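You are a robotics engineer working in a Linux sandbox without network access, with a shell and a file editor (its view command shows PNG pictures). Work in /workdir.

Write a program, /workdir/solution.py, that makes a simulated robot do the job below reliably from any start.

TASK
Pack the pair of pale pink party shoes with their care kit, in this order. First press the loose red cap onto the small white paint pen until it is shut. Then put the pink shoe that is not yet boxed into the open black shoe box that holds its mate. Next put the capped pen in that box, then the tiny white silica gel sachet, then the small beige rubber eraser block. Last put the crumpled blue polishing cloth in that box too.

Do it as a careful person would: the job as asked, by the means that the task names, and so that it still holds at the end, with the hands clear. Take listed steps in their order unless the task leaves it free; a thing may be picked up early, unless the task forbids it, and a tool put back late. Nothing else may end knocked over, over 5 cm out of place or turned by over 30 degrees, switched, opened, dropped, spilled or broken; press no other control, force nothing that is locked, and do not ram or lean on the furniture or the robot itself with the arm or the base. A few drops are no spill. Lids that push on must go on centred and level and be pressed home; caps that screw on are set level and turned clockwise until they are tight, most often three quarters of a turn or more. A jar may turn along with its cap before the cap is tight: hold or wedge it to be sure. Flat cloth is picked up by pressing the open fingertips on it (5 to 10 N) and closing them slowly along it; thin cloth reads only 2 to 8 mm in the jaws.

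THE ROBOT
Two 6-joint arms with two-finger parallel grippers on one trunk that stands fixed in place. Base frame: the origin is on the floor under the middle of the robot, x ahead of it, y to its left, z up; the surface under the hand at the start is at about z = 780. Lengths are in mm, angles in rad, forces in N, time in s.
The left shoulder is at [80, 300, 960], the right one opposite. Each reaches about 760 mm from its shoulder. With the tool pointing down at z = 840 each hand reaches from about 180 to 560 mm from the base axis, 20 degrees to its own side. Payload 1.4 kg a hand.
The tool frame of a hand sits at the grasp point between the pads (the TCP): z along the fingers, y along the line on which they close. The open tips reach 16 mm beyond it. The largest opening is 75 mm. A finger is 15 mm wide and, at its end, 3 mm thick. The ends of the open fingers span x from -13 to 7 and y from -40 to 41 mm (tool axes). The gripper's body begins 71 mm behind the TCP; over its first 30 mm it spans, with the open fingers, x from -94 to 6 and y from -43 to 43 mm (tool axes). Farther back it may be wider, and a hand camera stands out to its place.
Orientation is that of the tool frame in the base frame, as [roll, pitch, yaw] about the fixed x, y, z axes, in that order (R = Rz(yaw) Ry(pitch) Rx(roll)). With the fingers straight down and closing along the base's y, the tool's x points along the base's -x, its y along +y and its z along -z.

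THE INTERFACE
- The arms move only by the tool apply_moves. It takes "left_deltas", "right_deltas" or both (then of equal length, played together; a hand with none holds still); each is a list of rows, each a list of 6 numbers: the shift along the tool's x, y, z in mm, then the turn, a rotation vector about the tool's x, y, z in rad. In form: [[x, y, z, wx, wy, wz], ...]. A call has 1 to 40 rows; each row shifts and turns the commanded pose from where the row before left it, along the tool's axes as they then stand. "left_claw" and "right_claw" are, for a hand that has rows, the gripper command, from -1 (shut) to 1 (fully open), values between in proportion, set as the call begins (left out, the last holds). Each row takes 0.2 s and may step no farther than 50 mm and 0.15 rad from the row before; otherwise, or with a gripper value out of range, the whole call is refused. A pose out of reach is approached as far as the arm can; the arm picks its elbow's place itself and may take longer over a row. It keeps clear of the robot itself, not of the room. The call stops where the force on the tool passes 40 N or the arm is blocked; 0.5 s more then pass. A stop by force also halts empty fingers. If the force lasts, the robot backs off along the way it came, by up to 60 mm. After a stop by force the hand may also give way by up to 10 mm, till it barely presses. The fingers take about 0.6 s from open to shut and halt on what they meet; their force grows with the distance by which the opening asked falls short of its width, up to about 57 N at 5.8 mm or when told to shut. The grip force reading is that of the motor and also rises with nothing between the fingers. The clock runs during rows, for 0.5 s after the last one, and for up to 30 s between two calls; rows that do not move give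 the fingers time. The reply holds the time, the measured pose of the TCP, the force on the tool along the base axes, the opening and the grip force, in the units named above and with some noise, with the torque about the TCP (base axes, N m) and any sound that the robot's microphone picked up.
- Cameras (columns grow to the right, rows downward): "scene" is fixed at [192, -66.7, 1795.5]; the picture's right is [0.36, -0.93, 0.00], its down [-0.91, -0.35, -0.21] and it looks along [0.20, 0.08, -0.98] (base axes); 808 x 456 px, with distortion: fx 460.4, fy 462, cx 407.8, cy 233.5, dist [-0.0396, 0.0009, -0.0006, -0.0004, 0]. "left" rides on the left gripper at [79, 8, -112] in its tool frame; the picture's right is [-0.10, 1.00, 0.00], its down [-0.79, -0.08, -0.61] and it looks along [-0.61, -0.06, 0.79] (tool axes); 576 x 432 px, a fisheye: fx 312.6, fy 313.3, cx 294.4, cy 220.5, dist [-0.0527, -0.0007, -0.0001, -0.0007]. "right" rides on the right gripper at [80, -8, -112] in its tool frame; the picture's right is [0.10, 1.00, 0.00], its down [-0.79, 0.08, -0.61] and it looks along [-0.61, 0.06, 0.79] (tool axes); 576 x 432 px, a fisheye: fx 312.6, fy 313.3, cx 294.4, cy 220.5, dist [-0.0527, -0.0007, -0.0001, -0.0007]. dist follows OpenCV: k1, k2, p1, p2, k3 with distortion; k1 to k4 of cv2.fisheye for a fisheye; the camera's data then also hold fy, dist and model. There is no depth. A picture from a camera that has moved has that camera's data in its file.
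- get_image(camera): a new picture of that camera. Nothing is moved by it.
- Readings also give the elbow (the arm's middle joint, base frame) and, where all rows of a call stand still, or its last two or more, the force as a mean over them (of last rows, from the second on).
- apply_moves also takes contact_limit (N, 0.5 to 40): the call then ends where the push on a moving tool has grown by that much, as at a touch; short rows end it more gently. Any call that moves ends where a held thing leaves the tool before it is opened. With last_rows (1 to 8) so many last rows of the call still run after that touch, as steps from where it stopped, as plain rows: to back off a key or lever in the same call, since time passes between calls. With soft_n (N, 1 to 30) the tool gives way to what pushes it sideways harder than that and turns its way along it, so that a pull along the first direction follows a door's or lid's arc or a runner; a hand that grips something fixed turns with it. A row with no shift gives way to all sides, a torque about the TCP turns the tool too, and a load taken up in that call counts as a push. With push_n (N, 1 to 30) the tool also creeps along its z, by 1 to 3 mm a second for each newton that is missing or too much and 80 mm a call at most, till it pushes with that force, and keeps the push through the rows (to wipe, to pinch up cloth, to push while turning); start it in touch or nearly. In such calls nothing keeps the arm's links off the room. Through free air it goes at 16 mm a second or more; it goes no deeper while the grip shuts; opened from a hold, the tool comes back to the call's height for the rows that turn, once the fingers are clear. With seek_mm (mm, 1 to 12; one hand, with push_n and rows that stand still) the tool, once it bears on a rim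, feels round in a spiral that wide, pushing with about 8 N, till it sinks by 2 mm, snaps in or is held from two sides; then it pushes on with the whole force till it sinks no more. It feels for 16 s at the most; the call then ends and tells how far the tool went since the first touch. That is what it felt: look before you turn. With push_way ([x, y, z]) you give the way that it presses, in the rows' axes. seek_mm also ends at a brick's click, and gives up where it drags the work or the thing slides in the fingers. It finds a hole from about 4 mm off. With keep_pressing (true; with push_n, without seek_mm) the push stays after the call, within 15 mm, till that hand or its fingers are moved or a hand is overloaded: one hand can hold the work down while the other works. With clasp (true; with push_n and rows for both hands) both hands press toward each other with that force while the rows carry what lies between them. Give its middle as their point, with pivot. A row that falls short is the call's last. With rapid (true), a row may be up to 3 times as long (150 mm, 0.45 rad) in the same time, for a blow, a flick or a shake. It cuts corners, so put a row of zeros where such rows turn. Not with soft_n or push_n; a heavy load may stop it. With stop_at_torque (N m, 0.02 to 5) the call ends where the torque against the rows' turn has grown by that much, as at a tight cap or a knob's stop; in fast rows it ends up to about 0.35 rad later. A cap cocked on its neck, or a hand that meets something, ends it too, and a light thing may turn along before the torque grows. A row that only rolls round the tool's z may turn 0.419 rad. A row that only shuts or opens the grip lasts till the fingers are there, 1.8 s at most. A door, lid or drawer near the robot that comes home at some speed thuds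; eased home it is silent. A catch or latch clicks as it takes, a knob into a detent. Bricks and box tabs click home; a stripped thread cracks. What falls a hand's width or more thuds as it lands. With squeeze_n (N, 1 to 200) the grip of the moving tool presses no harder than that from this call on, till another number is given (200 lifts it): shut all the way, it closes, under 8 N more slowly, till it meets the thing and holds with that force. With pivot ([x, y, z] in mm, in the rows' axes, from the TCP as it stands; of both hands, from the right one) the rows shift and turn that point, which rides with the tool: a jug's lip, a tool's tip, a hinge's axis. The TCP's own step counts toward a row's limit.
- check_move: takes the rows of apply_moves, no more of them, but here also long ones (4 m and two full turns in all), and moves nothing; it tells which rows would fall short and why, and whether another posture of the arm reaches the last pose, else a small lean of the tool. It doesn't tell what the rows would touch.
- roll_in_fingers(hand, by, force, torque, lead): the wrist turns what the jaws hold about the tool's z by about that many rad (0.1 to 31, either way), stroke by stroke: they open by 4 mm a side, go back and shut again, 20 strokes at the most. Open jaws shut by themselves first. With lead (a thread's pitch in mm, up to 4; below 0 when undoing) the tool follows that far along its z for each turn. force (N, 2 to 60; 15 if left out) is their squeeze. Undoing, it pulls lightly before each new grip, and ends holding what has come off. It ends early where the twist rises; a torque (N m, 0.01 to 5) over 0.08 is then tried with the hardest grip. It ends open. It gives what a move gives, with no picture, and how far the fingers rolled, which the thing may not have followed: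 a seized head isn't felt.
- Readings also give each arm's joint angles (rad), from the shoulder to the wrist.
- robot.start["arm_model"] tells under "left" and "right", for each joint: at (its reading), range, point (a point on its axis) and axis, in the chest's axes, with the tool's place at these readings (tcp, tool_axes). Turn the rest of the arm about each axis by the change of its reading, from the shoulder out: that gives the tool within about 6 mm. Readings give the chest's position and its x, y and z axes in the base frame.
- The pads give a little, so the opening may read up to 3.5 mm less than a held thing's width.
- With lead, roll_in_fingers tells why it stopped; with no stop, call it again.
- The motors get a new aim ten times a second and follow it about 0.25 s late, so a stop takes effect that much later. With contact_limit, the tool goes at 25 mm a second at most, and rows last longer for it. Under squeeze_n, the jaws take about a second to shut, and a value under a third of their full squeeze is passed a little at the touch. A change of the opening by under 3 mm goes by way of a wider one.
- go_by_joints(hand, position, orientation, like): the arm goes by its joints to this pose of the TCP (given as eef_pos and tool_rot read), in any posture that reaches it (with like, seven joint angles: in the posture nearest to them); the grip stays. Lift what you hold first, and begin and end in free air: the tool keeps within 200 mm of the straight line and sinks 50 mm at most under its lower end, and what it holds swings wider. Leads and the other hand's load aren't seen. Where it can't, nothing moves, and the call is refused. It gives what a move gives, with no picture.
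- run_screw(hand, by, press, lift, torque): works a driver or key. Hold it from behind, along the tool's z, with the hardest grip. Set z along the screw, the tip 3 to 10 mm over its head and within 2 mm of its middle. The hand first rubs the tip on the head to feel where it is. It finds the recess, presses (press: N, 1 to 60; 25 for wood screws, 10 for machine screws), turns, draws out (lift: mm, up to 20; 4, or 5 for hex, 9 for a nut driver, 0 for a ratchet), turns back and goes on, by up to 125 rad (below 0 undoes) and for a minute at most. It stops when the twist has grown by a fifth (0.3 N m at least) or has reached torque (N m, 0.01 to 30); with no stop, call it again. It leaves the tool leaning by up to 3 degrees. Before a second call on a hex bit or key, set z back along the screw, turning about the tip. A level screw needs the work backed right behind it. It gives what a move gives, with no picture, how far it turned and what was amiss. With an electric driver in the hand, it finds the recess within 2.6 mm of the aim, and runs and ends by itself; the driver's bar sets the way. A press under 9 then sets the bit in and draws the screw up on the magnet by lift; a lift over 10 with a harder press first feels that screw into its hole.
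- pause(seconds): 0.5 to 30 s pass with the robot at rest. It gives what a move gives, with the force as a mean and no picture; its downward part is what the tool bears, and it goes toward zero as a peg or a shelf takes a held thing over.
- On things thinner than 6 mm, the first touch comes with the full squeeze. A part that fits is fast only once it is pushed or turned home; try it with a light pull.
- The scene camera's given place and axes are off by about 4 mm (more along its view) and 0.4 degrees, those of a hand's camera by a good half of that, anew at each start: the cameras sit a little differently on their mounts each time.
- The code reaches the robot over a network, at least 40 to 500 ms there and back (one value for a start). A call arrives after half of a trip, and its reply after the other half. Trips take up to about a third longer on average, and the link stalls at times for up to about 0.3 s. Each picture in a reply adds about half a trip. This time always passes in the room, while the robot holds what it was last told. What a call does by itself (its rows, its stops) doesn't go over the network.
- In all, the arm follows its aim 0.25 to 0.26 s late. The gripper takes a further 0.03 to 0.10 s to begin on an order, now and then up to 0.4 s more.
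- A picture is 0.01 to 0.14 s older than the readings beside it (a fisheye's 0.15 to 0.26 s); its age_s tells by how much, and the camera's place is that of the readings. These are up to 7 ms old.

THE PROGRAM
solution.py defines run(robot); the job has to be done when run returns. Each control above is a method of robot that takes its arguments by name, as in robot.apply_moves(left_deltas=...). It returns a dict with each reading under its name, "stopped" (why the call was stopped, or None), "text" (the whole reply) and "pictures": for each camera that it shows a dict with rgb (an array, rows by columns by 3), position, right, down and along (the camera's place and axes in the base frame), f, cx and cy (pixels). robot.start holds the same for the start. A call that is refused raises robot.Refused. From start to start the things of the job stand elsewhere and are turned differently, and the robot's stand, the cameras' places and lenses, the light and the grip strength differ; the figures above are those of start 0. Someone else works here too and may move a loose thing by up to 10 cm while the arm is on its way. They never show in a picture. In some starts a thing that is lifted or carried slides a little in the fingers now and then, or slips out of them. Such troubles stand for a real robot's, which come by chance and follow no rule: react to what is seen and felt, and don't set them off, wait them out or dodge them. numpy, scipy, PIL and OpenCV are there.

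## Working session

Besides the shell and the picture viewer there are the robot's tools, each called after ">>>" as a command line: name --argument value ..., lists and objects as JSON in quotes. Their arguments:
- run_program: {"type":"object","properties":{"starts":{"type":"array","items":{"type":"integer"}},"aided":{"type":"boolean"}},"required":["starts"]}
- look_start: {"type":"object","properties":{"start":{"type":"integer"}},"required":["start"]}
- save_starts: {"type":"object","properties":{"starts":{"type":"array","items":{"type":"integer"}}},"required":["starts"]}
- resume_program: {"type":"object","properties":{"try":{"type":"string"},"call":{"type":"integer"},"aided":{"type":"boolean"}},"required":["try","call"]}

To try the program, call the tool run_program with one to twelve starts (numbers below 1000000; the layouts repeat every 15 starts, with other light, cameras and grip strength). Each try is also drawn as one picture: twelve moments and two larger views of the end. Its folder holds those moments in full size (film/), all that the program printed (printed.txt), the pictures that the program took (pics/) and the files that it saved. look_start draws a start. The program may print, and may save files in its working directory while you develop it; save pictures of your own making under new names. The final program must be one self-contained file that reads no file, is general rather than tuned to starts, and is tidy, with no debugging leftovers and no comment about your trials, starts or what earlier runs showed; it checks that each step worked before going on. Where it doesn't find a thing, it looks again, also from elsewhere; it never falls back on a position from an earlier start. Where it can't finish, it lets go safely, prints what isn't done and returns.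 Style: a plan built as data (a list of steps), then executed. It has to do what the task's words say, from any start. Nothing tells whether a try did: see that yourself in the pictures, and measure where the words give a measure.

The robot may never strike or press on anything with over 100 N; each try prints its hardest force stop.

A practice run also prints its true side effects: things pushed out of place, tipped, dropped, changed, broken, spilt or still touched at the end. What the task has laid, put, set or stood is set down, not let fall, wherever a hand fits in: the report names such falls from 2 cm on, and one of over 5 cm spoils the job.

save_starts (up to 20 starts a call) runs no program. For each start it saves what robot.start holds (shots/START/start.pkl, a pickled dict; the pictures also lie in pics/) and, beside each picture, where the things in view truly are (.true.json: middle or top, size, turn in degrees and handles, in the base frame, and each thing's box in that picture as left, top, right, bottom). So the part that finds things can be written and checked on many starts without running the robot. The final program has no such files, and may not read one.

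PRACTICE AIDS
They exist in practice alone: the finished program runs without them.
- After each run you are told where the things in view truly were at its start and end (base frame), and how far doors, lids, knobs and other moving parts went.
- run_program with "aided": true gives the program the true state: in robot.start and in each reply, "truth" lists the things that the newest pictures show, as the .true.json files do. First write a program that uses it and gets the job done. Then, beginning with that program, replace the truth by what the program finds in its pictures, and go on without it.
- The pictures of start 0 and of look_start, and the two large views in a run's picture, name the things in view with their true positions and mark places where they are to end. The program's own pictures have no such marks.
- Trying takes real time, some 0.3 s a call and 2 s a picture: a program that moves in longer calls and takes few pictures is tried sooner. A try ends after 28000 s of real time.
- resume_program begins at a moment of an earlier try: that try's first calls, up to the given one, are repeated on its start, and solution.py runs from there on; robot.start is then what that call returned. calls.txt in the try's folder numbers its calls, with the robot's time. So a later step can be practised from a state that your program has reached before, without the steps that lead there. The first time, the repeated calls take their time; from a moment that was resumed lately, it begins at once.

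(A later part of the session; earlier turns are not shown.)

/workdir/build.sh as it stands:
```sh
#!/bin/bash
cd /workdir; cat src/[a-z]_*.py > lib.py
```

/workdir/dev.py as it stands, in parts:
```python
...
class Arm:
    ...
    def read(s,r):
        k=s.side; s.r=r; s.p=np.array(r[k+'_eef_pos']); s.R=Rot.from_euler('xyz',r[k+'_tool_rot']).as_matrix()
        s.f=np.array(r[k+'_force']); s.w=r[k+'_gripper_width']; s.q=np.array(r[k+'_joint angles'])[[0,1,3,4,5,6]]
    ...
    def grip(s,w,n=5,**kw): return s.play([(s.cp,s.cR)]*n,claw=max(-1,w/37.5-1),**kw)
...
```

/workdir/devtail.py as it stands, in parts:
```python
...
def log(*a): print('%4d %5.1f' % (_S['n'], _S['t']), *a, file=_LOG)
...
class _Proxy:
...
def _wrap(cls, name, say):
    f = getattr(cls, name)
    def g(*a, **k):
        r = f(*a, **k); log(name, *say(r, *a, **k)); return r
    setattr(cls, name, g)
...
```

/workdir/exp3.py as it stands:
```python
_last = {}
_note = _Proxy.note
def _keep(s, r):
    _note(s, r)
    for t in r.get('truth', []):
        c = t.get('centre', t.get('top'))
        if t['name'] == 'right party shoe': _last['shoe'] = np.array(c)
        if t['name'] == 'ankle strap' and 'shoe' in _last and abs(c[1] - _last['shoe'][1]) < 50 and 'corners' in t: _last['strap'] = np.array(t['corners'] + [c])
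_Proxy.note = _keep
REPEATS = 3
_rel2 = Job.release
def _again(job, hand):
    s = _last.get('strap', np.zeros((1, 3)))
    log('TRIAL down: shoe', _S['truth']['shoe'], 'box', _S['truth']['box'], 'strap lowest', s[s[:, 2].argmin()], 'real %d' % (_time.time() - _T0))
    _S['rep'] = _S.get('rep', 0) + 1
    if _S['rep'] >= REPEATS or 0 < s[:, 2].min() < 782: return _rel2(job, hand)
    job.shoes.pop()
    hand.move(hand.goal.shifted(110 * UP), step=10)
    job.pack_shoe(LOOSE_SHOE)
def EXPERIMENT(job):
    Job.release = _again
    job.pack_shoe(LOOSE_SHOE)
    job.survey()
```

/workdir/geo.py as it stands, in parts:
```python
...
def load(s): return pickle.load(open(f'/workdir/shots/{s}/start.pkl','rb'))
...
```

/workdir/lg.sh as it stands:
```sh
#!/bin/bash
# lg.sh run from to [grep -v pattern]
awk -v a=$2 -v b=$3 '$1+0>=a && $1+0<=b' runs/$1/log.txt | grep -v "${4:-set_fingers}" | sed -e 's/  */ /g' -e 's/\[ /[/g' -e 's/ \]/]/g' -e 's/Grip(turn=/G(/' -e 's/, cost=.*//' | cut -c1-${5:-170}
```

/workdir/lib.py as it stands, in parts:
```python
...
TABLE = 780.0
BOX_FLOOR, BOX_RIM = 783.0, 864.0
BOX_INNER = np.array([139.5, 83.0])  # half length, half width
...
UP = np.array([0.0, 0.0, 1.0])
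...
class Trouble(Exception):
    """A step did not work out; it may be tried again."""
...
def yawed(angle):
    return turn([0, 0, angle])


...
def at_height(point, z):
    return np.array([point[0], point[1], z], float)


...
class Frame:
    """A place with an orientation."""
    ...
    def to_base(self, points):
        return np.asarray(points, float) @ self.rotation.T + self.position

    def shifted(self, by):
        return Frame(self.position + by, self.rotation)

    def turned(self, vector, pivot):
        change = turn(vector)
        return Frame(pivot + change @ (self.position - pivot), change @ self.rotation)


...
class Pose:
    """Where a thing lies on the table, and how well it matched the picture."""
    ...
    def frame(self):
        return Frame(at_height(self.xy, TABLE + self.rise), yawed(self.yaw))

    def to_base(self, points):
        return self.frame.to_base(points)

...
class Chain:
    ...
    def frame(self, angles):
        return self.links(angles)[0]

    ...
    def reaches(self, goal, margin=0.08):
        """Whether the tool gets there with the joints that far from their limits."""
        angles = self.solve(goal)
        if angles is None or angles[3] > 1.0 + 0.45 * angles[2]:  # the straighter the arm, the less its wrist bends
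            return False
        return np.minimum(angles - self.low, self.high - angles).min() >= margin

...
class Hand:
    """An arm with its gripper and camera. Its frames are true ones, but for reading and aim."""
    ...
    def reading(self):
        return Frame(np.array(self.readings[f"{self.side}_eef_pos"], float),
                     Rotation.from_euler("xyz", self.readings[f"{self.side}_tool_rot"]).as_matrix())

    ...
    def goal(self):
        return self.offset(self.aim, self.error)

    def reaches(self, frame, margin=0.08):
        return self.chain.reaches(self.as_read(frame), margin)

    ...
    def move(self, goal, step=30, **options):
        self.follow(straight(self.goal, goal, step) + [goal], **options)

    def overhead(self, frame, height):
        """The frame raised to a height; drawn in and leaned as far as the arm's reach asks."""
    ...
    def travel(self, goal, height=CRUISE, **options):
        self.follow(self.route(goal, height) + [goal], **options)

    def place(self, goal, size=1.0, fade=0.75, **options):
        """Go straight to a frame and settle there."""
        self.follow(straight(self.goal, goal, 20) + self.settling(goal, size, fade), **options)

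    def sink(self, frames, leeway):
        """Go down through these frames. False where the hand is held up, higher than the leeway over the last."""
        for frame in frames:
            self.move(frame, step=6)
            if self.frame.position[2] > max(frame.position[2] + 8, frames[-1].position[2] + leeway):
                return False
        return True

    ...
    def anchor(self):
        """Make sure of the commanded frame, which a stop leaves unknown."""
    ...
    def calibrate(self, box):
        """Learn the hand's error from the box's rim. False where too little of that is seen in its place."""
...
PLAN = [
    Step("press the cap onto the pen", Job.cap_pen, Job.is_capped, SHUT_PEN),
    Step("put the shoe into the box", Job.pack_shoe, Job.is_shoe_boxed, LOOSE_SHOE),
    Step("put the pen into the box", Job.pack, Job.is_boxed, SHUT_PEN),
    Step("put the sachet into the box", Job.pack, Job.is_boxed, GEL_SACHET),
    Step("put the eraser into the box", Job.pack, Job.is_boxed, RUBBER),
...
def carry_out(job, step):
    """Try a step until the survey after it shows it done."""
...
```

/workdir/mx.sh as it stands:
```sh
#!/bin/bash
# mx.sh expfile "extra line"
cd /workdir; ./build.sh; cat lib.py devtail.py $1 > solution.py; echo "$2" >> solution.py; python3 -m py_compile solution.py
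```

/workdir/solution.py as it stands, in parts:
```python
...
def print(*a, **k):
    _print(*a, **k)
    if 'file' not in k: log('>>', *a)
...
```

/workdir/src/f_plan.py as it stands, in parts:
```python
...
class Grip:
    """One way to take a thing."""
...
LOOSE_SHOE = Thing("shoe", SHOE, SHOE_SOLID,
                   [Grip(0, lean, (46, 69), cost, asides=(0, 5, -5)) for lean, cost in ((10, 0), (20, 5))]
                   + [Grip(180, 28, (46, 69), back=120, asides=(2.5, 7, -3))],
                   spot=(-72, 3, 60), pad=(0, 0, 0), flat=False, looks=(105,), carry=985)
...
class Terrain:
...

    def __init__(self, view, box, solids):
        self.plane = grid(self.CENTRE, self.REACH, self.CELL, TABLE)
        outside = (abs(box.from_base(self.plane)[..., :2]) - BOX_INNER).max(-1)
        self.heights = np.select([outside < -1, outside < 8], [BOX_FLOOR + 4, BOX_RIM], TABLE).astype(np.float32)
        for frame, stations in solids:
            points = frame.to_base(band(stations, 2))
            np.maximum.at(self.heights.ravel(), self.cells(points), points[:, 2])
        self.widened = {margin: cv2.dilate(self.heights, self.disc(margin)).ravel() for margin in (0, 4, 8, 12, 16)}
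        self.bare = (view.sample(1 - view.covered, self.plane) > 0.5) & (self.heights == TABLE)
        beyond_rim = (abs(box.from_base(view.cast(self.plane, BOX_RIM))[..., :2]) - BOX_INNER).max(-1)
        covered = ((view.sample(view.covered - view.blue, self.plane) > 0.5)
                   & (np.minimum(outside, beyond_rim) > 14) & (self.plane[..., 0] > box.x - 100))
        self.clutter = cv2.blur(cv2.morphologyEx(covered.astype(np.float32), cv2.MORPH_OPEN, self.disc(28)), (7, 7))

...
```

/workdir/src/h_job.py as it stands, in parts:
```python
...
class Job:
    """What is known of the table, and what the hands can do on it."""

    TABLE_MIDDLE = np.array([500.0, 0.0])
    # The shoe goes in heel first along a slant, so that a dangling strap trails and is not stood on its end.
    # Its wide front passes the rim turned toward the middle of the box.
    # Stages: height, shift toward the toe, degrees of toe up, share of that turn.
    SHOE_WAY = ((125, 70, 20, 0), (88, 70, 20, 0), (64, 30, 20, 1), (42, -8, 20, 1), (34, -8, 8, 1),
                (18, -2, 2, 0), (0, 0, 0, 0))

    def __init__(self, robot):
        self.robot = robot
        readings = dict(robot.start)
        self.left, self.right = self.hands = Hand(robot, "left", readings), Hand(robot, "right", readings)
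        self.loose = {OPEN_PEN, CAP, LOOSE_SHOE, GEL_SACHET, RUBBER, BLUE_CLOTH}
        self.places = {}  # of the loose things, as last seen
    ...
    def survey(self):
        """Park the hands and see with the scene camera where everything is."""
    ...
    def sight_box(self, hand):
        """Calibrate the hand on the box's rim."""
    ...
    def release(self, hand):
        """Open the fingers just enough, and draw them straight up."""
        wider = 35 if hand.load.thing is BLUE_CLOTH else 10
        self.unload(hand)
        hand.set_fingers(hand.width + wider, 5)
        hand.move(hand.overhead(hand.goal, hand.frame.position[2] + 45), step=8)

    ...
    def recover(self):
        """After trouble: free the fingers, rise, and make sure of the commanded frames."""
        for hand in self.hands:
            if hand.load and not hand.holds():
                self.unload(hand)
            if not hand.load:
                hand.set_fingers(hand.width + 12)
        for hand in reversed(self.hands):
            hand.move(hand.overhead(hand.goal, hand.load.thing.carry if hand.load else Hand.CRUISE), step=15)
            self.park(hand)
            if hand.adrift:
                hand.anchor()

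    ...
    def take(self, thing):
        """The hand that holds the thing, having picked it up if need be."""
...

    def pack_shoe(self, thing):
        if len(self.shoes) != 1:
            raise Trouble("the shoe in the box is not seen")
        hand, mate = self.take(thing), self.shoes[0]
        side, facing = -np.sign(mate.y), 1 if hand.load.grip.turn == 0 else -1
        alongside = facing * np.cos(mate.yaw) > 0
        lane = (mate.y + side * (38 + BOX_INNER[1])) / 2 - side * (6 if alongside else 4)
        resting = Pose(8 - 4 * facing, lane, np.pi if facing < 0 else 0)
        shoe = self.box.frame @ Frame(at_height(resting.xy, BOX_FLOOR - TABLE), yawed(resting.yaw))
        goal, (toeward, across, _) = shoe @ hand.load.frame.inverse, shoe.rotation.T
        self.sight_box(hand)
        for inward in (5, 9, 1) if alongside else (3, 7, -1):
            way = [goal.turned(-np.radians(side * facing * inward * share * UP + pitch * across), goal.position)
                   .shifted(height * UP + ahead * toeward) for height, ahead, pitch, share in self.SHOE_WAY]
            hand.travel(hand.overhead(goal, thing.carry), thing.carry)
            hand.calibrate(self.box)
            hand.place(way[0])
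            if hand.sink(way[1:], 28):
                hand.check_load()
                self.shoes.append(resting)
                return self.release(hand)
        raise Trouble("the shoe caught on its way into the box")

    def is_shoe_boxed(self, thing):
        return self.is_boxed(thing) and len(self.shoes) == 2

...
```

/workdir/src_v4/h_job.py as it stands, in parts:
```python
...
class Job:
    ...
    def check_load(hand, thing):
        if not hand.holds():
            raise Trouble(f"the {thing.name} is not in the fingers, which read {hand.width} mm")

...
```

```bash
cd /workdir; for d in runs/02[129]_*; do n=${d##*start}; l=$((n%15)); case $l in 0|3|5|6|7|8|9|11) a=$(grep -n "release shoe" $d/log.txt | head -1 | cut -d: -f1); [ -n "$a" ] && echo "L$l $n $(head -$a $d/log.txt | grep 'calibrate r' | tail -1 | sed -e 's/  */ /g' | cut -d' ' -f5-) | $(head -$a $d/log.txt | grep 'move r' | tail -1| sed -e 's/  */ /g' | cut -d' ' -f5-13)";; esac; done | sort -n -k1.2
```

```text
L0 30 r True [462.5 7.8 977.4] [-2.7 -0.4 -2.4] [-0.3 -1.1 0. ] | r [482.1 25.3 847.9] lag [-3.3 -1.9 6.1] [-0.4
L0 45 r True [463.9 3.9 979.3] [ 0.5 -7.4 -1.7] [ 0.2 -1.2 -0.3] | r [484.6 19.4 848.6] lag [-2. -1.2 7.1] [-0.3
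L3 33 r False [487.9 -29.9 981.6] [-1.1 -2.1 0.5] [-1.7 -0.7 0.4] | r [485.5 -28. 851.1] lag [-2. 0.7 8.8] [-0.2
L3 48 r False [482. -26. 981.8] [-0.6 2. 0.4] [-1.8 -0.3 0. ] | r [484.5 -24.2 851.3] lag [-1.5 -1.2 8. ]
L5 35 r True [468. 12.7 974.8] [ 2.9 0.5 -3.3] [ 1.4 -0.8 0.8] | r [488.4 29.3 847.1] lag [-2.5 -2. 3.7] [-0.5
L5 50 r True [465.6 9.3 979.4] [-6.4 -4.2 -2.8] [ 0.8 -1.2 0.2] | r [487.2 27.2 847.3] lag [-1.2 -3.1 3.2] [-0.6
L6 36 r False [476.8 -14.8 984. ] [-10.3 6. 0.5] [ 1.3 -1.2 -1.2] | r [478.3 -15.4 854.8] lag [-2.1 -0.8 10.1] [-0.2
L6 51 r False [486.2 -15.8 983.7] [-3.1 5.5 0.4] [ 1.6 -1.3 -2.1] | r [484.4 -16.4 853.9] lag [-2.4 -2. 9.5] [0.2
L7 22 r False [487.8 -21.2 983.7] [6.9 4.6 0.1] [-1.2 -0.1 -0.5] | r [495.8 -17.2 853.7] lag [-0.8 -0. 11.1] [-0.
L7 37 r False [481.7 -22.4 981.8] [-3.6 1.7 0.6] [-1.2 -0.4 -0.8] | r [482.3 -22.5 853.1] lag [-2. -1.6 10.8] [0.2
L7 52 r False [481.3 -25.1 977.7] [-4.7 -1.1 0.4] [-1.2 -0.4 -0.7] | r [480.5 -25.2 850.9] lag [-1.4 -0.1 8.6] [0.
L8 23 r False [482. -23.8 982.2] [4.6 5.4 3.5] [-3.2 -0.2 -0. ] | r [489. -19.8 851.5] lag [-2.7 -1.6 8.6] [-0.4
L8 38 r True [475.6 -41.4 986.6] [ 0. -3.5 5.5] [-2.6 -0.1 1.1] | r [493.3 -31.9 854.7] lag [-1.3 -1.7 11.9] [0.
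L8 53 r False [472.8 -34.6 983. ] [-5.6 -4.1 -0.9] [-3. 0.6 0.4] | r [477.4 -28.2 852.4] lag [-2.8 0.3 9.7] [0.2
L9 24 r True [476.3 22.5 974.7] [-4.9 -4.3 -8.3] [ 4.1 1.2 -2.4] | r [480.5 31.6 844.1] lag [-2.3 -2.8 0.5] [-0.6
L9 54 r True [459.9 13.7 975.5] [-16. -7.9 -5.7] [ 4.2 2.2 -2.6] | r [476. 26.3 844.9] lag [-1.1 -2.3 3.1] [-0.4
L9 69 r False [479.5 32. 980.6] [ 1.3 5.4 -0.9] [ 3. 0.6 -3.5] | r [487.3 37.6 850.6] lag [-1.2 -0.8 6.2] [0.1
L11 26 r True [476.4 -25. 983.8] [-1.6 7.9 4.1] [-2. -0.2 -0.3] | r [488.2 -22.7 853.9] lag [-1.2 -0.1 11.6] [
L11 41 r True [472.8 -30. 989.9] [-1.2 6.2 5.5] [-3.5 -0.3 -0.6] | r [490.1 -20.7 857.7] lag [ 0.3 -0.5 12.2]
```

```bash
cd /workdir; python3 - <<'EOF'
def sub(path, old, new):
    s=open(path).read(); assert s.count(old)==1,(path,old,s.count(old)); open(path,'w').write(s.replace(old,new))
sub('src/f_plan.py','Grip(180, 28, (46, 69), back=120,','Grip(180, 34, (46, 69), back=140,')
s=open('src/h_job.py').read()
a=s.index("    SHOE_WAY = "); b=s.index("\n    def __init__")
s=s[:a]+'''    SHOE_WAY = ((105, 65, 14, 0), (76, 65, 14, 0.5), (60, 30, 14, 1), (45, -4, 14, 1), (35, -4, 6, 1),
                (18, 0, 0, 0), (0, 0, 0, 0))
'''+s[b:]
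a=s.index("    def pack_shoe("); b=s.index("    def is_shoe_boxed")
s=s[:a]+'''    def shoe_way(self, hand, resting, turn_degrees):
        """The hand's frames for the shoe's way to its resting pose; straight down where the arm cannot slant it."""
        shoe = self.box.frame @ Frame(at_height(resting.xy, BOX_FLOOR - TABLE), yawed(resting.yaw))
        goal, (toeward, across, _) = shoe @ hand.load.frame.inverse, shoe.rotation.T
        for slant in (1, 0):
            way = [goal.turned(np.radians(share * turn_degrees * UP - slant * pitch * across), goal.position)
                   .shifted(height * UP + slant * ahead * toeward) for height, ahead, pitch, share in self.SHOE_WAY]
            if not slant or all(hand.reaches(frame, 0.04) for frame in way):
                return way

    def pack_shoe(self, thing):
        if len(self.shoes) != 1:
            raise Trouble("the shoe in the box is not seen")
        hand, mate = self.take(thing), self.shoes[0]
        side, facing = -np.sign(mate.y), 1 if hand.load.grip.turn == 0 else -1
        alongside = facing * np.cos(mate.yaw) > 0
        lane = (mate.y + side * (38 + BOX_INNER[1])) / 2 - side * (6 if alongside else 4)
        resting = Pose(7 - 3 * facing, lane, np.pi if facing < 0 else 0)
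        self.sight_box(hand)
        for inward in (5, 9, 1) if alongside else (3, 7, -1):
            hand.travel(hand.overhead(self.shoe_way(hand, resting, 0)[-1], thing.carry), thing.carry)
            hand.calibrate(self.box)
            first, *way = self.shoe_way(hand, resting, -side * facing * inward)
            hand.place(first)
            if hand.sink(way, 28):
                hand.check_load()
                self.shoes.append(resting)
                return self.release(hand)
        raise Trouble("the shoe caught on its way into the box")

'''+s[b:]
open('src/h_job.py','w').write(s)
sub('src/h_job.py','''            if hand.adrift:
                hand.anchor()''','''            if hand.adrift or np.linalg.norm(hand.reading.position - hand.aim.position) > 16:
                hand.anchor()''')
EOF
cat >> devtail.py <<'EOF'
_wrap(Job, 'shoe_way', lambda w, *a: ('slanted' if np.linalg.norm((w[0].position - w[-1].position)[:2]) > 30 else 'straight',))
EOF
ls runs/029_start51/ck*; ./mx.sh exp3.py "RESUME=('029_start51',60); REPEATS=4"
```

```text
runs/029_start51/ck007.pkl
runs/029_start51/ck018.pkl
runs/029_start51/ck032.pkl
runs/029_start51/ck060.pkl
runs/029_start51/ck068.pkl
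runs/029_start51/ck082.pkl
runs/029_start51/ck094.pkl
runs/029_start51/ck103.pkl
runs/029_start51/ck112.pkl
runs/029_start51/ck127.pkl
runs/029_start51/ck139.pkl
```

>>> resume_program --try "029_start51" --call 60 --aided true

```text
start 51: the program ran to its end; ended at 188 s after 23 calls; force stops 0; side effects: none; picture: runs/044_start51/film.png
truly, at the start (base frame, mm): paint pen middle [345.0, 138.0, 786.0], turned -88.0 degrees; right party shoe middle [399.0, -249.0, 836.0], turned 88.0 degrees; open shoe box top [411.0, -57.0, 783.0], turned -92.0 degrees; silica gel sachet middle [328.0, 201.0, 781.0], turned 96.0 degrees; crepe eraser middle [378.0, 83.0, 788.0], turned 160.0 degrees; polishing cloth middle [700.0, -207.0, 788.0], its own corners [[702.0, -128.0, 803.0], [617.0, -239.0, 781.0], [664.0, -252.0, 791.0], [763.0, -201.0, 799.0]], 94% lying open; pink right shoe ankle chain middle [444.0, -281.0, 831.0], turned to 0.0 degrees (shut -70.0, open 70.0); short end of the ankle strap middle [499.0, -263.0, 871.0]; shoe brush middle [372.0, -379.0, 796.0], turned 19.0 degrees; hollow toe form middle [346.0, -247.0, 801.0], turned 88.0 degrees; ankle strap middle [501.0, -233.0, 827.0]; worn insole middle [398.0, -413.0, 790.0], its own corners [[316.0, -395.0, 793.0], [298.0, -439.0, 790.0], [489.0, -403.0, 791.0], [494.0, -385.0, 786.0]], 100% lying open; foam half insole middle [523.0, -295.0, 784.0], its own corners [[474.0, -261.0, 783.0], [454.0, -299.0, 784.0], [575.0, -330.0, 784.0], [589.0, -292.0, 784.0]], 100% lying open; suede brush middle [464.0, -436.0, 790.0], turned 16.0 degrees; pink left shoe ankle chain middle [355.0, -119.0, 831.0], turned to 0.0 degrees (shut -70.0, open 70.0); ankle strap middle [336.0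, -109.0, 847.0]
truly, at the end (base frame, mm): paint pen middle [419.0, 126.0, 787.0], turned 94.0 degrees; right party shoe middle [407.0, -26.0, 843.0], turned 88.0 degrees; open shoe box top [417.0, -60.0, 784.0], turned -94.0 degrees; silica gel sachet middle [328.0, 201.0, 781.0], turned 96.0 degrees; crepe eraser middle [378.0, 83.0, 788.0], turned 160.0 degrees; polishing cloth middle [700.0, -207.0, 788.0], its own corners [[702.0, -128.0, 803.0], [617.0, -239.0, 781.0], [664.0, -252.0, 791.0], [763.0, -201.0, 799.0]], 94% lying open; lid of the front GOLD EU 36 box middle [339.0, 502.0, 938.0], turned -89.0 degrees; shoe box middle [339.0, 502.0, 910.0], turned -89.0 degrees; shoe box lid middle [335.0, 498.0, 850.0], turned -92.0 degrees; shoe box middle [335.0, 498.0, 822.0], turned -92.0 degrees; worn insole middle [398.0, -413.0, 790.0], its own corners [[316.0, -395.0, 793.0], [298.0, -439.0, 790.0], [489.0, -403.0, 791.0], [494.0, -385.0, 786.0]], 100% lying open; shoe box lid middle [382.0, -564.0, 850.0], turned -95.0 degrees; shoe brush middle [372.0, -379.0, 796.0], turned 19.0 degrees; shoe box middle [382.0, -564.0, 822.0], turned -95.0 degrees; suede brush middle [464.0, -436.0, 790.0], turned 16.0 degrees; ankle strap middle [336.0, -116.0, 846.0]
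truly, parts that move: pink right shoe ankle chain turns from -70 (shut) to 70 (open) degrees: 0 at the start, -70 to 3.1 on the way, 0.2 at the end; pink left shoe ankle chain turns from -70 (shut) to 70 (open) degrees: 0 at the start, 0 to 0 on the way, 0 at the end
```

```bash
cd /workdir; ./lg.sh 044_start51 60 200 "set_fingers\|travel\|calibrate" 150 | head -110
```

```text
 60 135.1 choose_grip shoe right cost 0 G(180, lean=34, width=(46, 69)
 62 141.8 T mate [403 -95 838 -97 0] 
 62 141.8 place r [333.2 -236.1 944.5] lag [-0. -0.3 -0.5] [-0. -0. -0.] w 74.8
 63 141.8 confirm (401 -236 178d s0.71) -> (413 -236 179d s0.61)
 64 144.8 move r [483.9 -242.6 947.7] lag [-1.1 0.5 2.7] [0. -0.5 -0.4] w 74.8
 65 148.4 place r [483.2 -243.1 839.3] lag [-1.8 0. -0.7] [-0. 0.1 -0.] w 74.8
 68 155.2 T shoe [395 -248 862 87 3] 
 68 155.2 move r [480.2 -242.7 861.9] lag [-4.8 0.4 -13.1] [-0.3 1.9 0.1] w 56.4
 69 158.7 T shoe [285 -219 1033 90 31] 
 70 158.7 shoe_way slanted
 71 162.0 T shoe [405 -22 979 86 4] 
 72 162.0 shoe_way slanted
 73 165.8 T shoe [347 -18 956 87 13] 
 73 165.8 place r [426.7 -12.1 937.8] lag [1. 0.4 -9.5] [-1. 0.6 -0.2] w 56.0
 74 167.9 T shoe [345 -21 928 88 13] 
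 74 167.9 move r [426.3 -13.2 909.1] lag [0.6 -0.7 -9.2] [-1.1 0.7 -0.3] w 56.0
 75 170.3 T shoe [378 -23 916 89 12] 
 75 170.3 move r [459.7 -13.2 897.8] lag [-1. 0.4 -4.5] [-0.6 0.1 -0.4] w 56.0
 76 172.8 T shoe [413 -24 904 89 12] 
 76 172.8 move r [494.7 -14.1 885.7] lag [0. 0.6 -1.6] [-0.3 -0.2 -0.4] w 56.0
 77 174.2 T shoe [410 -30 871 89 7] 
 77 174.2 T box [413 -62 784 -93 0] 
 77 174.2 T mate [401 -103 839 -96 0] 
 77 174.2 move r [492.2 -17.8 863.5] lag [-2.5 -3.1 -13.8] [-0.6 1.8 -0.3] w 56.0
 78 175.9 T shoe [404 -29 850 87 5] 
 78 175.9 T box [415 -65 784 -95 0] 
 78 175.9 T mate [403 -108 839 -99 0] 
 78 175.9 move r [487. -19.7 852.4] lag [-3.7 -5.2 -7.9] [-0.9 1.7 0.5] w 56.0
 79 177.7 T shoe [406 -27 845 87 5] 
 79 177.7 T mate [404 -105 839 -100 0] 
 79 177.7 move r [488.4 -17.3 847.8] lag [-2.3 -2.8 5.5] [-0.4 0.9 0.6] w 56.0
 79 177.7 sink True
 79 177.7 TRIAL down: shoe [406. -27. 845. 87. 5.] box [415. -65. 784. -95. 0.] strap lowest [544. -6. 781.] real 498
 79 177.7 release shoe [417.4 -13.3 789.5]
 80 179.6 T box [417 -60 784 -94 0] 
 80 179.6 T mate [406 -102 839 -100 0] 
 81 182.1 move r [489.9 -16.1 882.6] lag [-0.8 -1.6 -10.7] [-0.3 0.9 0.4] w 66.0
 83 186.9 survey (415 -51 -4d s0.94) ['(-7 36 184d s0.00)', '(-1 -39 -6d s0.00)'] {'capped pen': '(421 136 -178d s0.96)', 'eraser': '(380 94 161d s0.8
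```

```bash
cd /workdir; for r in 036 037 038 039 040; do echo "== $r"; tail -n +$(grep -n "^_last = {}" runs/${r}_start51/solution.py | cut -d: -f1) runs/${r}_start51/solution.py | grep -n "sway\|MODES=\|WAYS\|slow" | cut -c1-220; grep TRIAL runs/${r}_start51/log.txt | sed -e 's/  */ /g' -e 's/\[ /[/g' | cut -c1-190 | head -24; done; python3 - <<'EOF'
import json,glob
d=json.load(open(glob.glob('shots/6/pics/*scene.true.json')[0]))
L=d if isinstance(d,list) else d.get('things',d)
for t in L:
    if 'strap' in t['name']: print(t)
EOF
```

```text
== 036
== 037
== 038
== 039
36:RESUME=('029_start51',68); MODES=[(l,)+m for l in (7,2,5) for m in ((1.5,7,8),(1.5,0,8),(7,0,8))]
 74 174.6 TRIAL (7, 1.5, 7, 8) real 130 shoe [398. -27. 856.] free [119. 23. -21.] now [120. 16. -16.] min z 786.0 box [411. -57. 822.]
 76 185.3 TRIAL (7, 1.5, 0, 8) real 194 shoe [401. -24. 862.] free [118. 19. -20.] now [129. 19. -15.] min z 786.0 box [411. -57. 822.]
 78 191.6 TRIAL (7, 7, 0, 8) real 232 shoe [403. -23. 864.] free [118. 21. -21.] now [128. 23. -15.] min z 786.0 box [411. -57. 822.]
 80 202.3 TRIAL (2, 1.5, 7, 8) real 310 shoe [399. -29. 857.] free [115. 21. -22.] now [119. 16. -16.] min z 786.0 box [411. -57. 822.]
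 82 213.1 TRIAL (2, 1.5, 0, 8) real 362 shoe [402. -28. 863.] free [117. 20. -21.] now [127. 22. -15.] min z 786.0 box [411. -57. 822.]
 84 219.4 TRIAL (2, 7, 0, 8) real 389 shoe [401. -28. 863.] free [116. 21. -22.] now [128. 22. -15.] min z 786.0 box [411. -57. 822.]
 86 230.2 TRIAL (5, 1.5, 7, 8) real 501 shoe [398. -27. 855.] free [118. 23. -21.] now [123. 12. -13.] min z 781.0 box [410. -58. 823.]
 88 241.0 TRIAL (5, 1.5, 0, 8) real 618 shoe [400. -25. 858.] free [113. 19. -25.] now [121. 10. -13.] min z 781.0 box [411. -57. 824.]
 90 247.4 TRIAL (5, 7, 0, 8) real 692 shoe [401. -24. 860.] free [114. 19. -26.] now [119. 9. -13.] min z 781.0 box [411. -57. 824.]
== 040
26:        way = WAYS[mode]
41:WAYS = dict(slow=[(0, 105), (7, 66), (1, 30), (3, 0)],
43:RESUME=('029_start51',68); MODES=[(l,'slow') for l in (7,2,5,0,7,3)]
 73 166.7 TRIAL 7 slow real 29 free [118. 24. -22.] box [411. -57. 822.]
 74 168.9 TRIAL at [66] shoe [401. -23. 892.] strap [116. 23. -22.] lowest [513. -2. 786.] lag [-1.1 -1.2 -12.8]
 75 177.4 TRIAL at [30] shoe [399. -24. 863.] strap [128. 18. -17.] lowest [510. 4. 786.] lag [-4.1 -0.7 -5.8]
 76 180.7 TRIAL at [0] shoe [398. -23. 847.] strap [128. 10. -12.] lowest [509. 6. 786.] lag [-5.2 -1.2 7.8]
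 78 186.2 TRIAL 2 slow real 153 free [118. 24. -21.] box [411. -57. 822.]
 79 188.4 TRIAL at [66] shoe [400. -27. 895.] strap [117. 23. -22.] lowest [511. -7. 790.] lag [-2.9 1.3 -9.6]
 80 196.9 TRIAL at [30] shoe [398. -28. 866.] strap [117. 23. -21.] lowest [509. -7. 762.] lag [-4.9 0.4 -2.7]
 81 200.1 TRIAL at [0] shoe [399. -25. 846.] strap [118. 19. -20.] lowest [514. -5. 747.] lag [-4. 0.9 7.4]
 81 200.1 TRIAL end box [411. -57. 822.]
{'name': 'short end of the ankle strap', 'centre': [499.0, -263.0, 871.0], 'corners': [[513.0, -262.0, 898.0], [517.0, -257.0, 896.0], [476.0, -261.0, 844.0], [476.0, -261.0, 844.0]], 'top_z': 898.0, 'box': [417, 138, 428, 156]}
{'name': 'ankle strap', 'centre': [501.0, -233.0, 827.0], 'corners': [[517.0, -232.0, 857.0], [449.0, -229.0, 782.0], [449.0, -229.0, 782.0], [517.0, -247.0, 896.0]], 'top_z': 897.0, 'box': [409, 141, 426, 179]}
{'name': 'ankle strap', 'centre': [336.0, -109.0, 847.0], 'corners': [[403.0, -100.0, 801.0], [284.0, -85.0, 894.0], [286.0, -99.0, 887.0], [398.0, -104.0, 803.0]], 'top_z': 895.0, 'box': [406, 219, 440, 246]}tail: invalid number of lines: ‘+’
tail: invalid number of lines: ‘+’
tail: invalid number of lines: ‘+’
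```

```bash
cd /workdir; python3 - <<'EOF'
def sub(path, old, new):
    s=open(path).read(); assert s.count(old)==1,(path,old,s.count(old)); open(path,'w').write(s.replace(old,new))
sub('src/f_plan.py','Grip(180, 34, (46, 69), back=140,','Grip(180, 28, (46, 69), back=120,')
s=open('src/h_job.py').read()
a=s.index("    # The shoe goes in heel first"); b=s.index("\n    def __init__")
s=s[:a]+'''    # The shoe's ways into the box: the point along it that it turns about, then stages of
    # (height, degrees by which its toe points toward its mate).
    # Heel beside heel, its wide front passes the rim turned inward. Heel beside toe, the heel
    # swings in from over that toe, so that a dangling strap trails and is not stood on its end.
    HEEL_BY_HEEL = -72, ((105, 5), (80, 5), (60, 5), (40, 5), (20, 0), (0, 0))
    HEEL_BY_TOE = 60, ((105, -30), (74, -30), (50, -16), (32, -6), (16, 0), (0, 0))
'''+s[b:]
a=s.index("    def shoe_way("); b=s.index("    def is_shoe_boxed")
s=s[:a]+'''    def pack_shoe(self, thing):
        if len(self.shoes) != 1:
            raise Trouble("the shoe in the box is not seen")
        hand, mate = self.take(thing), self.shoes[0]
        side, facing = -np.sign(mate.y), 1 if hand.load.grip.turn == 0 else -1
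        alongside = facing * np.cos(mate.yaw) > 0
        pivot, stages = self.HEEL_BY_HEEL if alongside else self.HEEL_BY_TOE
        lane = (mate.y + side * (38 + BOX_INNER[1])) / 2 - side * (6 if alongside else 4)
        self.sight_box(hand)
        for outward in (0, -5, 5):
            resting = Pose(7 - 3 * facing, lane + side * outward, np.pi if facing < 0 else 0)
            shoe = self.box.frame @ Frame(at_height(resting.xy, BOX_FLOOR - TABLE), yawed(resting.yaw))
            first, *way = [shoe.turned(-side * facing * np.radians(degrees) * UP, shoe.to_base([pivot, 0, 0]))
                           .shifted(height * UP) @ hand.load.frame.inverse for height, degrees in stages]
            hand.travel(hand.overhead(first, thing.carry), thing.carry)
            hand.calibrate(self.box)
            hand.place(first)
            if hand.sink(way, 28):
                hand.check_load()
                self.shoes.append(resting)
                return self.release(hand)
        raise Trouble("the shoe caught on its way into the box")

'''+s[b:]
open('src/h_job.py','w').write(s)
s=open('devtail.py').read(); s=s[:s.index("_wrap(Job, 'shoe_way'")]; open('devtail.py','w').write(s)
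EOF
cat > exp3.py <<'EOF'
_last = {}
_note = _Proxy.note
def _keep(s, r):
    _note(s, r)
    for t in r.get('truth', []):
        c = t.get('centre', t.get('top'))
        if t['name'] == 'right party shoe': _last['shoe'] = np.array(c)
        if t['name'] == 'ankle strap' and 'shoe' in _last and abs(c[0] - _last['shoe'][0] - _HEEL) < 55 and 'corners' in t: _last['strap'] = np.array(t['corners'] + [c]); _last['n'] = _S['n']
_Proxy.note = _keep
REPEATS, _HEEL = 3, 110
class _Stop(Exception): pass
_move = Hand.move
def _mv(h, *a, **k):
    _move(h, *a, **k)
    s = _last.get('strap')
    if s is not None:
        log('      strap tip', s[s[:, 2].argmin()], 'mid', s[-1], 'age', _S['n'] - _last['n'])
        if s[:, 2].min() < 779 and h.load: raise _Stop
Hand.move = _mv
_rel2 = Job.release
def _again(job, hand):
    log('TRIAL down: shoe', _S['truth']['shoe'], 'box', _S['truth']['box'], 'real %d' % (_time.time() - _T0))
    _S['rep'] = _S.get('rep', 0) + 1
    if _S['rep'] >= REPEATS: return _rel2(job, hand)
    job.shoes.pop()
    hand.move(hand.goal.shifted(110 * UP), step=10)
    job.pack_shoe(LOOSE_SHOE)
def EXPERIMENT(job):
    Job.release = _again
    try: job.pack_shoe(LOOSE_SHOE)
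    except _Stop: return log('PIERCED')
    job.survey()
EOF
./mx.sh exp3.py "RESUME=('029_start51',68); REPEATS=5"
```

```text
(no output)
```

>>> resume_program --try "029_start51" --call 68 --aided true

```text
start 51: the program ran to its end; ended at 285 s after 58 calls; force stops 0; side effects: none; picture: runs/045_start51/film.png
truly, at the start (base frame, mm): paint pen middle [345.0, 138.0, 786.0], turned -88.0 degrees; right party shoe middle [399.0, -249.0, 836.0], turned 88.0 degrees; open shoe box top [411.0, -57.0, 783.0], turned -92.0 degrees; silica gel sachet middle [328.0, 201.0, 781.0], turned 96.0 degrees; crepe eraser middle [378.0, 83.0, 788.0], turned 160.0 degrees; polishing cloth middle [700.0, -207.0, 788.0], its own corners [[702.0, -128.0, 803.0], [617.0, -239.0, 781.0], [664.0, -252.0, 791.0], [763.0, -201.0, 799.0]], 94% lying open; pink right shoe ankle chain middle [444.0, -281.0, 831.0], turned to 0.0 degrees (shut -70.0, open 70.0); short end of the ankle strap middle [499.0, -263.0, 871.0]; shoe brush middle [372.0, -379.0, 796.0], turned 19.0 degrees; hollow toe form middle [346.0, -247.0, 801.0], turned 88.0 degrees; ankle strap middle [501.0, -233.0, 827.0]; worn insole middle [398.0, -413.0, 790.0], its own corners [[316.0, -395.0, 793.0], [298.0, -439.0, 790.0], [489.0, -403.0, 791.0], [494.0, -385.0, 786.0]], 100% lying open; foam half insole middle [523.0, -295.0, 784.0], its own corners [[474.0, -261.0, 783.0], [454.0, -299.0, 784.0], [575.0, -330.0, 784.0], [589.0, -292.0, 784.0]], 100% lying open; suede brush middle [464.0, -436.0, 790.0], turned 16.0 degrees; pink left shoe ankle chain middle [355.0, -119.0, 831.0], turned to 0.0 degrees (shut -70.0, open 70.0); ankle strap middle [336.0, -109.0, 847.0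]
truly, at the end (base frame, mm): paint pen middle [419.0, 126.0, 787.0], turned 94.0 degrees; right party shoe middle [408.0, -35.0, 842.0], turned 92.0 degrees; open shoe box top [411.0, -58.0, 783.0], turned -92.0 degrees; silica gel sachet middle [328.0, 201.0, 781.0], turned 96.0 degrees; crepe eraser middle [378.0, 83.0, 788.0], turned 160.0 degrees; polishing cloth middle [700.0, -207.0, 788.0], its own corners [[702.0, -128.0, 803.0], [617.0, -239.0, 781.0], [664.0, -252.0, 791.0], [763.0, -201.0, 799.0]], 94% lying open; lid of the front GOLD EU 36 box middle [339.0, 502.0, 938.0], turned -89.0 degrees; shoe box middle [339.0, 502.0, 910.0], turned -89.0 degrees; shoe box lid middle [335.0, 498.0, 850.0], turned -92.0 degrees; shoe box middle [335.0, 498.0, 822.0], turned -92.0 degrees; worn insole middle [398.0, -413.0, 790.0], its own corners [[316.0, -395.0, 793.0], [298.0, -439.0, 790.0], [489.0, -403.0, 791.0], [494.0, -385.0, 786.0]], 100% lying open; shoe box lid middle [382.0, -564.0, 850.0], turned -95.0 degrees; shoe brush middle [372.0, -379.0, 796.0], turned 19.0 degrees; shoe box middle [382.0, -564.0, 822.0], turned -95.0 degrees; suede brush middle [464.0, -436.0, 790.0], turned 16.0 degrees; ankle strap middle [335.0, -119.0, 846.0]
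truly, parts that move: pink right shoe ankle chain turns from -70 (shut) to 70 (open) degrees: 0 at the start, -70 to 11.4 on the way, 11.4 at the end; pink left shoe ankle chain turns from -70 (shut) to 70 (open) degrees: 0 at the start, -2.8 to 0.6 on the way, -0 at the end
```

```bash
cd /workdir; ./lg.sh 045_start51 60 200 "set_fingers\|travel\|calibrate\|move r\|sink" 150 | head -110
```

```text
 69 159.6 T shoe [282 -222 1019 91 26] 
 71 163.5 T shoe [395 -48 976 58 6] 
 73 167.0 T shoe [398 -46 936 57 6] 
 73 167.0 T mate [403 -95 838 -97 0] 
 73 167.0 place r [470.4 -81.4 942.6] lag [-1.2 -1.7 -6.9] [-0.9 0.7 -0.1] w 56.4
 74 169.2 T shoe [398 -46 908 58 6] 
 74 169.2 strap tip [507. -88. 817.] mid [508. -90. 890.] age 0
 75 171.7 T shoe [405 -39 884 71 6] 
 75 171.7 strap tip [502. -71. 788.] mid [519. -58. 867.] age 0
 76 173.8 T shoe [406 -32 869 81 5] 
 76 173.8 T mate [402 -99 838 -95 0] 
 76 173.8 strap tip [496. -74. 786.] mid [518. -40. 854.] age 0
 77 175.6 T shoe [408 -28 856 87 5] 
 77 175.6 strap tip [493. -72. 786.] mid [520. -29. 844.] age 0
 78 177.2 T shoe [408 -28 847 87 5] 
 78 177.2 strap tip [489. -74. 786.] mid [520. -29. 837.] age 0
 78 177.2 TRIAL down: shoe [408. -28. 847. 87. 5.] box [411. -57. 783. -92. 0.] real 129
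 79 180.7 T shoe [407 -27 937 87 5] 
 79 180.7 strap tip [520. -17. 830.] mid [524. -13. 915.] age 0
 80 184.0 T shoe [279 -219 1017 91 26] 
 82 187.8 T shoe [399 -47 975 58 6] 
 84 191.3 T shoe [397 -48 931 58 7] 
 84 191.3 place r [469.1 -81.3 938.1] lag [-2.4 -1.5 -11.4] [-1.1 1.3 -0.1] w 56.4
 85 193.5 T shoe [397 -48 903 58 7] 
 85 193.5 strap tip [508. -90. 870.] mid [507. -91. 885.] age 0
 86 196.0 T shoe [403 -43 884 71 6] 
 86 196.0 strap tip [522. -59. 794.] mid [518. -61. 867.] age 0
 87 198.1 T shoe [407 -33 869 81 5] 
 87 198.1 strap tip [515. -61. 786.] mid [523. -39. 857.] age 0
 88 199.9 T shoe [407 -29 851 87 5] 
 88 199.9 strap tip [515. -61. 786.] mid [523. -28. 845.] age 0
 89 201.6 T shoe [408 -28 846 87 5] 
 89 201.6 strap tip [515. -74. 786.] mid [523. -26. 839.] age 0
 89 201.6 TRIAL down: shoe [408. -28. 846. 87. 5.] box [411. -57. 783. -92. 0.] real 268
 90 205.0 T shoe [405 -30 936 88 6] 
 90 205.0 strap tip [494. -52. 837.] mid [517. -38. 916.] age 0
 91 208.3 T shoe [280 -217 1020 91 26] 
 93 212.2 T shoe [397 -47 978 58 5] 
 95 215.7 T shoe [396 -49 936 58 6] 
 95 215.7 T mate [408 -97 838 -101 0] 
 95 215.7 place r [468.1 -83.3 940.5] lag [-3.4 -3.5 -9.] [-0.9 1.1 -0.] w 56.4
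 96 217.9 T shoe [399 -47 910 58 6] 
 96 217.9 strap tip [485. -25. 899.] mid [497. -79. 913.] age 0
 97 220.4 T shoe [405 -38 887 71 5] 
 97 220.4 T mate [405 -99 838 -98 0] 
 97 220.4 strap tip [503. 19. 861.] mid [516. -40. 885.] age 0
 98 222.4 T shoe [408 -31 870 80 4] 
 98 222.4 strap tip [508. 22. 844.] mid [523. -25. 866.] age 0
 99 224.3 T shoe [407 -28 855 87 5] 
 99 224.3 strap tip [514. 22. 829.] mid [525. -12. 851.] age 0
 100 226.1 T shoe [408 -28 846 87 5] 
 100 226.1 strap tip [537. -29. 825.] mid [526. -12. 845.] age 0
 100 226.1 TRIAL down: shoe [408. -28. 846. 87. 5.] box [411. -57. 783. -92. 0.] real 496
 101 229.5 T shoe [407 -27 937 87 5] 
 101 229.5 strap tip [498. -5. 833.] mid [518. -11. 914.] age 0
 102 232.8 T shoe [282 -220 1019 91 27] 
 104 236.7 T shoe [395 -49 975 58 6] 
 106 240.1 T shoe [396 -47 934 58 6] 
 106 240.1 place r [469.3 -80.9 939.1] lag [-2.2 -1.2 -10.3] [-0.7 0.8 -0.] w 56.4
 107 242.4 T shoe [396 -48 906 58 6] 
 107 242.4 strap tip [498. 0. 855.] mid [506. -62. 898.] age 0
 108 244.9 T shoe [405 -41 885 71 6] 
 108 244.9 strap tip [498. 22. 815.] mid [516. -28. 877.] age 0
 109 246.9 T shoe [406 -32 870 81 5] 
 109 246.9 strap tip [494. 22. 806.] mid [524. -15. 861.] age 0
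 110 248.8 T shoe [406 -29 858 87 5] 
 110 248.8 strap tip [489. 22. 808.] mid [526. -7. 853.] age 0
 111 250.5 T shoe [407 -28 850 88 5] 
 111 250.5 strap tip [484. 23. 819.] mid [523. -8. 850.] age 0
 111 250.5 TRIAL down: shoe [407. -28. 850. 88. 5.] box [411. -57. 783. -92. 0.] real 666
 112 253.9 T shoe [406 -28 940 88 6] 
 112 253.9 strap tip [507. -4. 830.] mid [519. -11. 913.] age 0
 113 257.2 T shoe [281 -218 1023 91 29] 
 115 261.0 T shoe [399 -46 979 58 5] 
 117 264.5 T shoe [395 -47 936 58 6] 
 117 264.5 place r [469.1 -81.5 938.6] lag [-2.4 -1.7 -10.9] [-0.9 0.9 -0.] w 56.4
 118 266.8 T shoe [395 -47 908 58 6] 
 118 266.8 strap tip [492. -23. 891.] mid [502. -79. 904.] age 0
 119 269.2 T shoe [403 -41 887 71 6] 
 119 269.2 strap tip [503. 15. 867.] mid [514. -43. 883.] age 0
 120 271.3 T shoe [407 -33 872 81 5] 
 120 271.3 T mate [402 -101 838 -95 0] 
 120 271.3 strap tip [504. 22. 858.] mid [519. -21. 869.] age 0
 121 273.1 T shoe [406 -29 855 87 5] 
 121 273.1 strap tip [499. 8. 828.] mid [517. -10. 852.] age 0
 122 274.8 T shoe [407 -28 848 87 5] 
 122 274.8 strap tip [507. -15. 819.] mid [516. -7. 849.] age 0
 122 274.8 TRIAL down: shoe [407. -28. 848. 87. 5.] box [411. -57. 783. -92. 0.] real 844
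 122 274.8 release shoe [419. -9.5 789.1]
 123 276.7 T shoe [408 -35 842 92 5] 
 124 279.1 strap tip [496. 8. 831.] mid [518. -9. 843.] age 0
 126 284.0 survey (410 -49 -2d s0.90) ['(1 29 -176d s0.00)', '(-4 -42 -4d s0.00)'] {'eraser': '(379 94 -19d s0.82)', 'cloth': '(663 -212 0d s1.00)', '
```

```bash
cd /workdir; ls runs/045_start51/film runs/045_start51/pics | tr '\n' ' '; python3 - <<'EOF'
from PIL import Image
import glob
fs=sorted(glob.glob('runs/045_start51/film/*.png')); print(Image.open(fs[0]).size)
EOF
```

```text
runs/045_start51/film: 00_154s.png 01_164s.png 02_174s.png 03_184s.png 04_196s.png 05_208s.png 06_233s.png 07_247s.png 08_261s.png 09_275s.png 10_284s.png 11_285s.png  runs/045_start51/pics: 093_right.json 093_right.png 096_right.json 096_right.png 107_right.json 107_right.png 109_right.json 109_right.png 120_right.json 120_right.png 122_right.json 122_right.png 133_right.json 133_right.png 135_right.json 135_right.png 145_right.json 145_right.png 148_right.json 148_right.png 159_scene.json 159_scene.png (640, 400)
```

View /workdir/runs/045_start51/film.png

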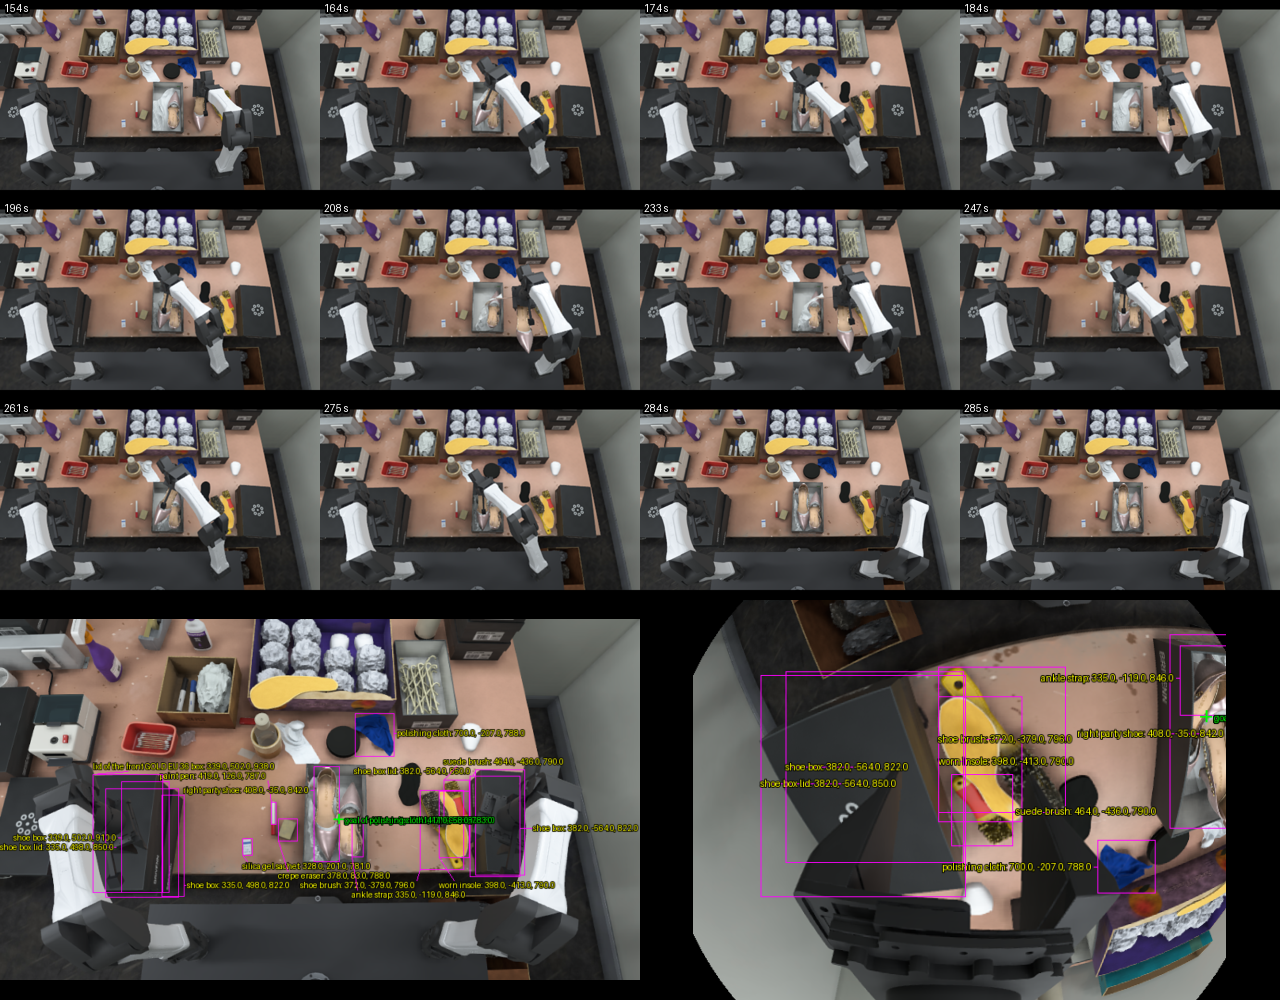

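```bash
cd /workdir; cat > exp4.py <<'EOF'
_last = {}
_note = _Proxy.note
def _keep(s, r):
    _note(s, r)
    v = _S['truth'].get('shoe')
    for t in r.get('truth', []):
        if t['name'] == 'ankle strap' and v is not None and 'corners' in t:
            y = np.radians(v[3] + 90); p = yawed(y).T @ (np.array(t['centre']) - v[:3])
            if p[0] < -50 and abs(p[1] + 15) < 28: _last['strap'] = np.array(t['corners'] + [t['centre']]); _last['n'] = _S['n']
_Proxy.note = _keep
class _Stop(Exception): pass
_move = Hand.move
def _mv(h, *a, **k):
    _move(h, *a, **k)
    s = _last.get('strap')
    if s is not None:
        log('      strap tip', s[s[:, 2].argmin()], 'mid', s[-1], 'age', _S['n'] - _last['n'])
        if s[:, 2].min() < 777: raise _Stop
Hand.move = _mv
def EXPERIMENT(job):
    job.survey()
    try: print('Done' if carry_out(job, PLAN[1]) else 'FAILED')
    except _Stop: return log('PIERCED')
    log('real %d' % (_time.time() - _T0))
EOF
./mx.sh exp4.py ""
```

```text
(no output)
```

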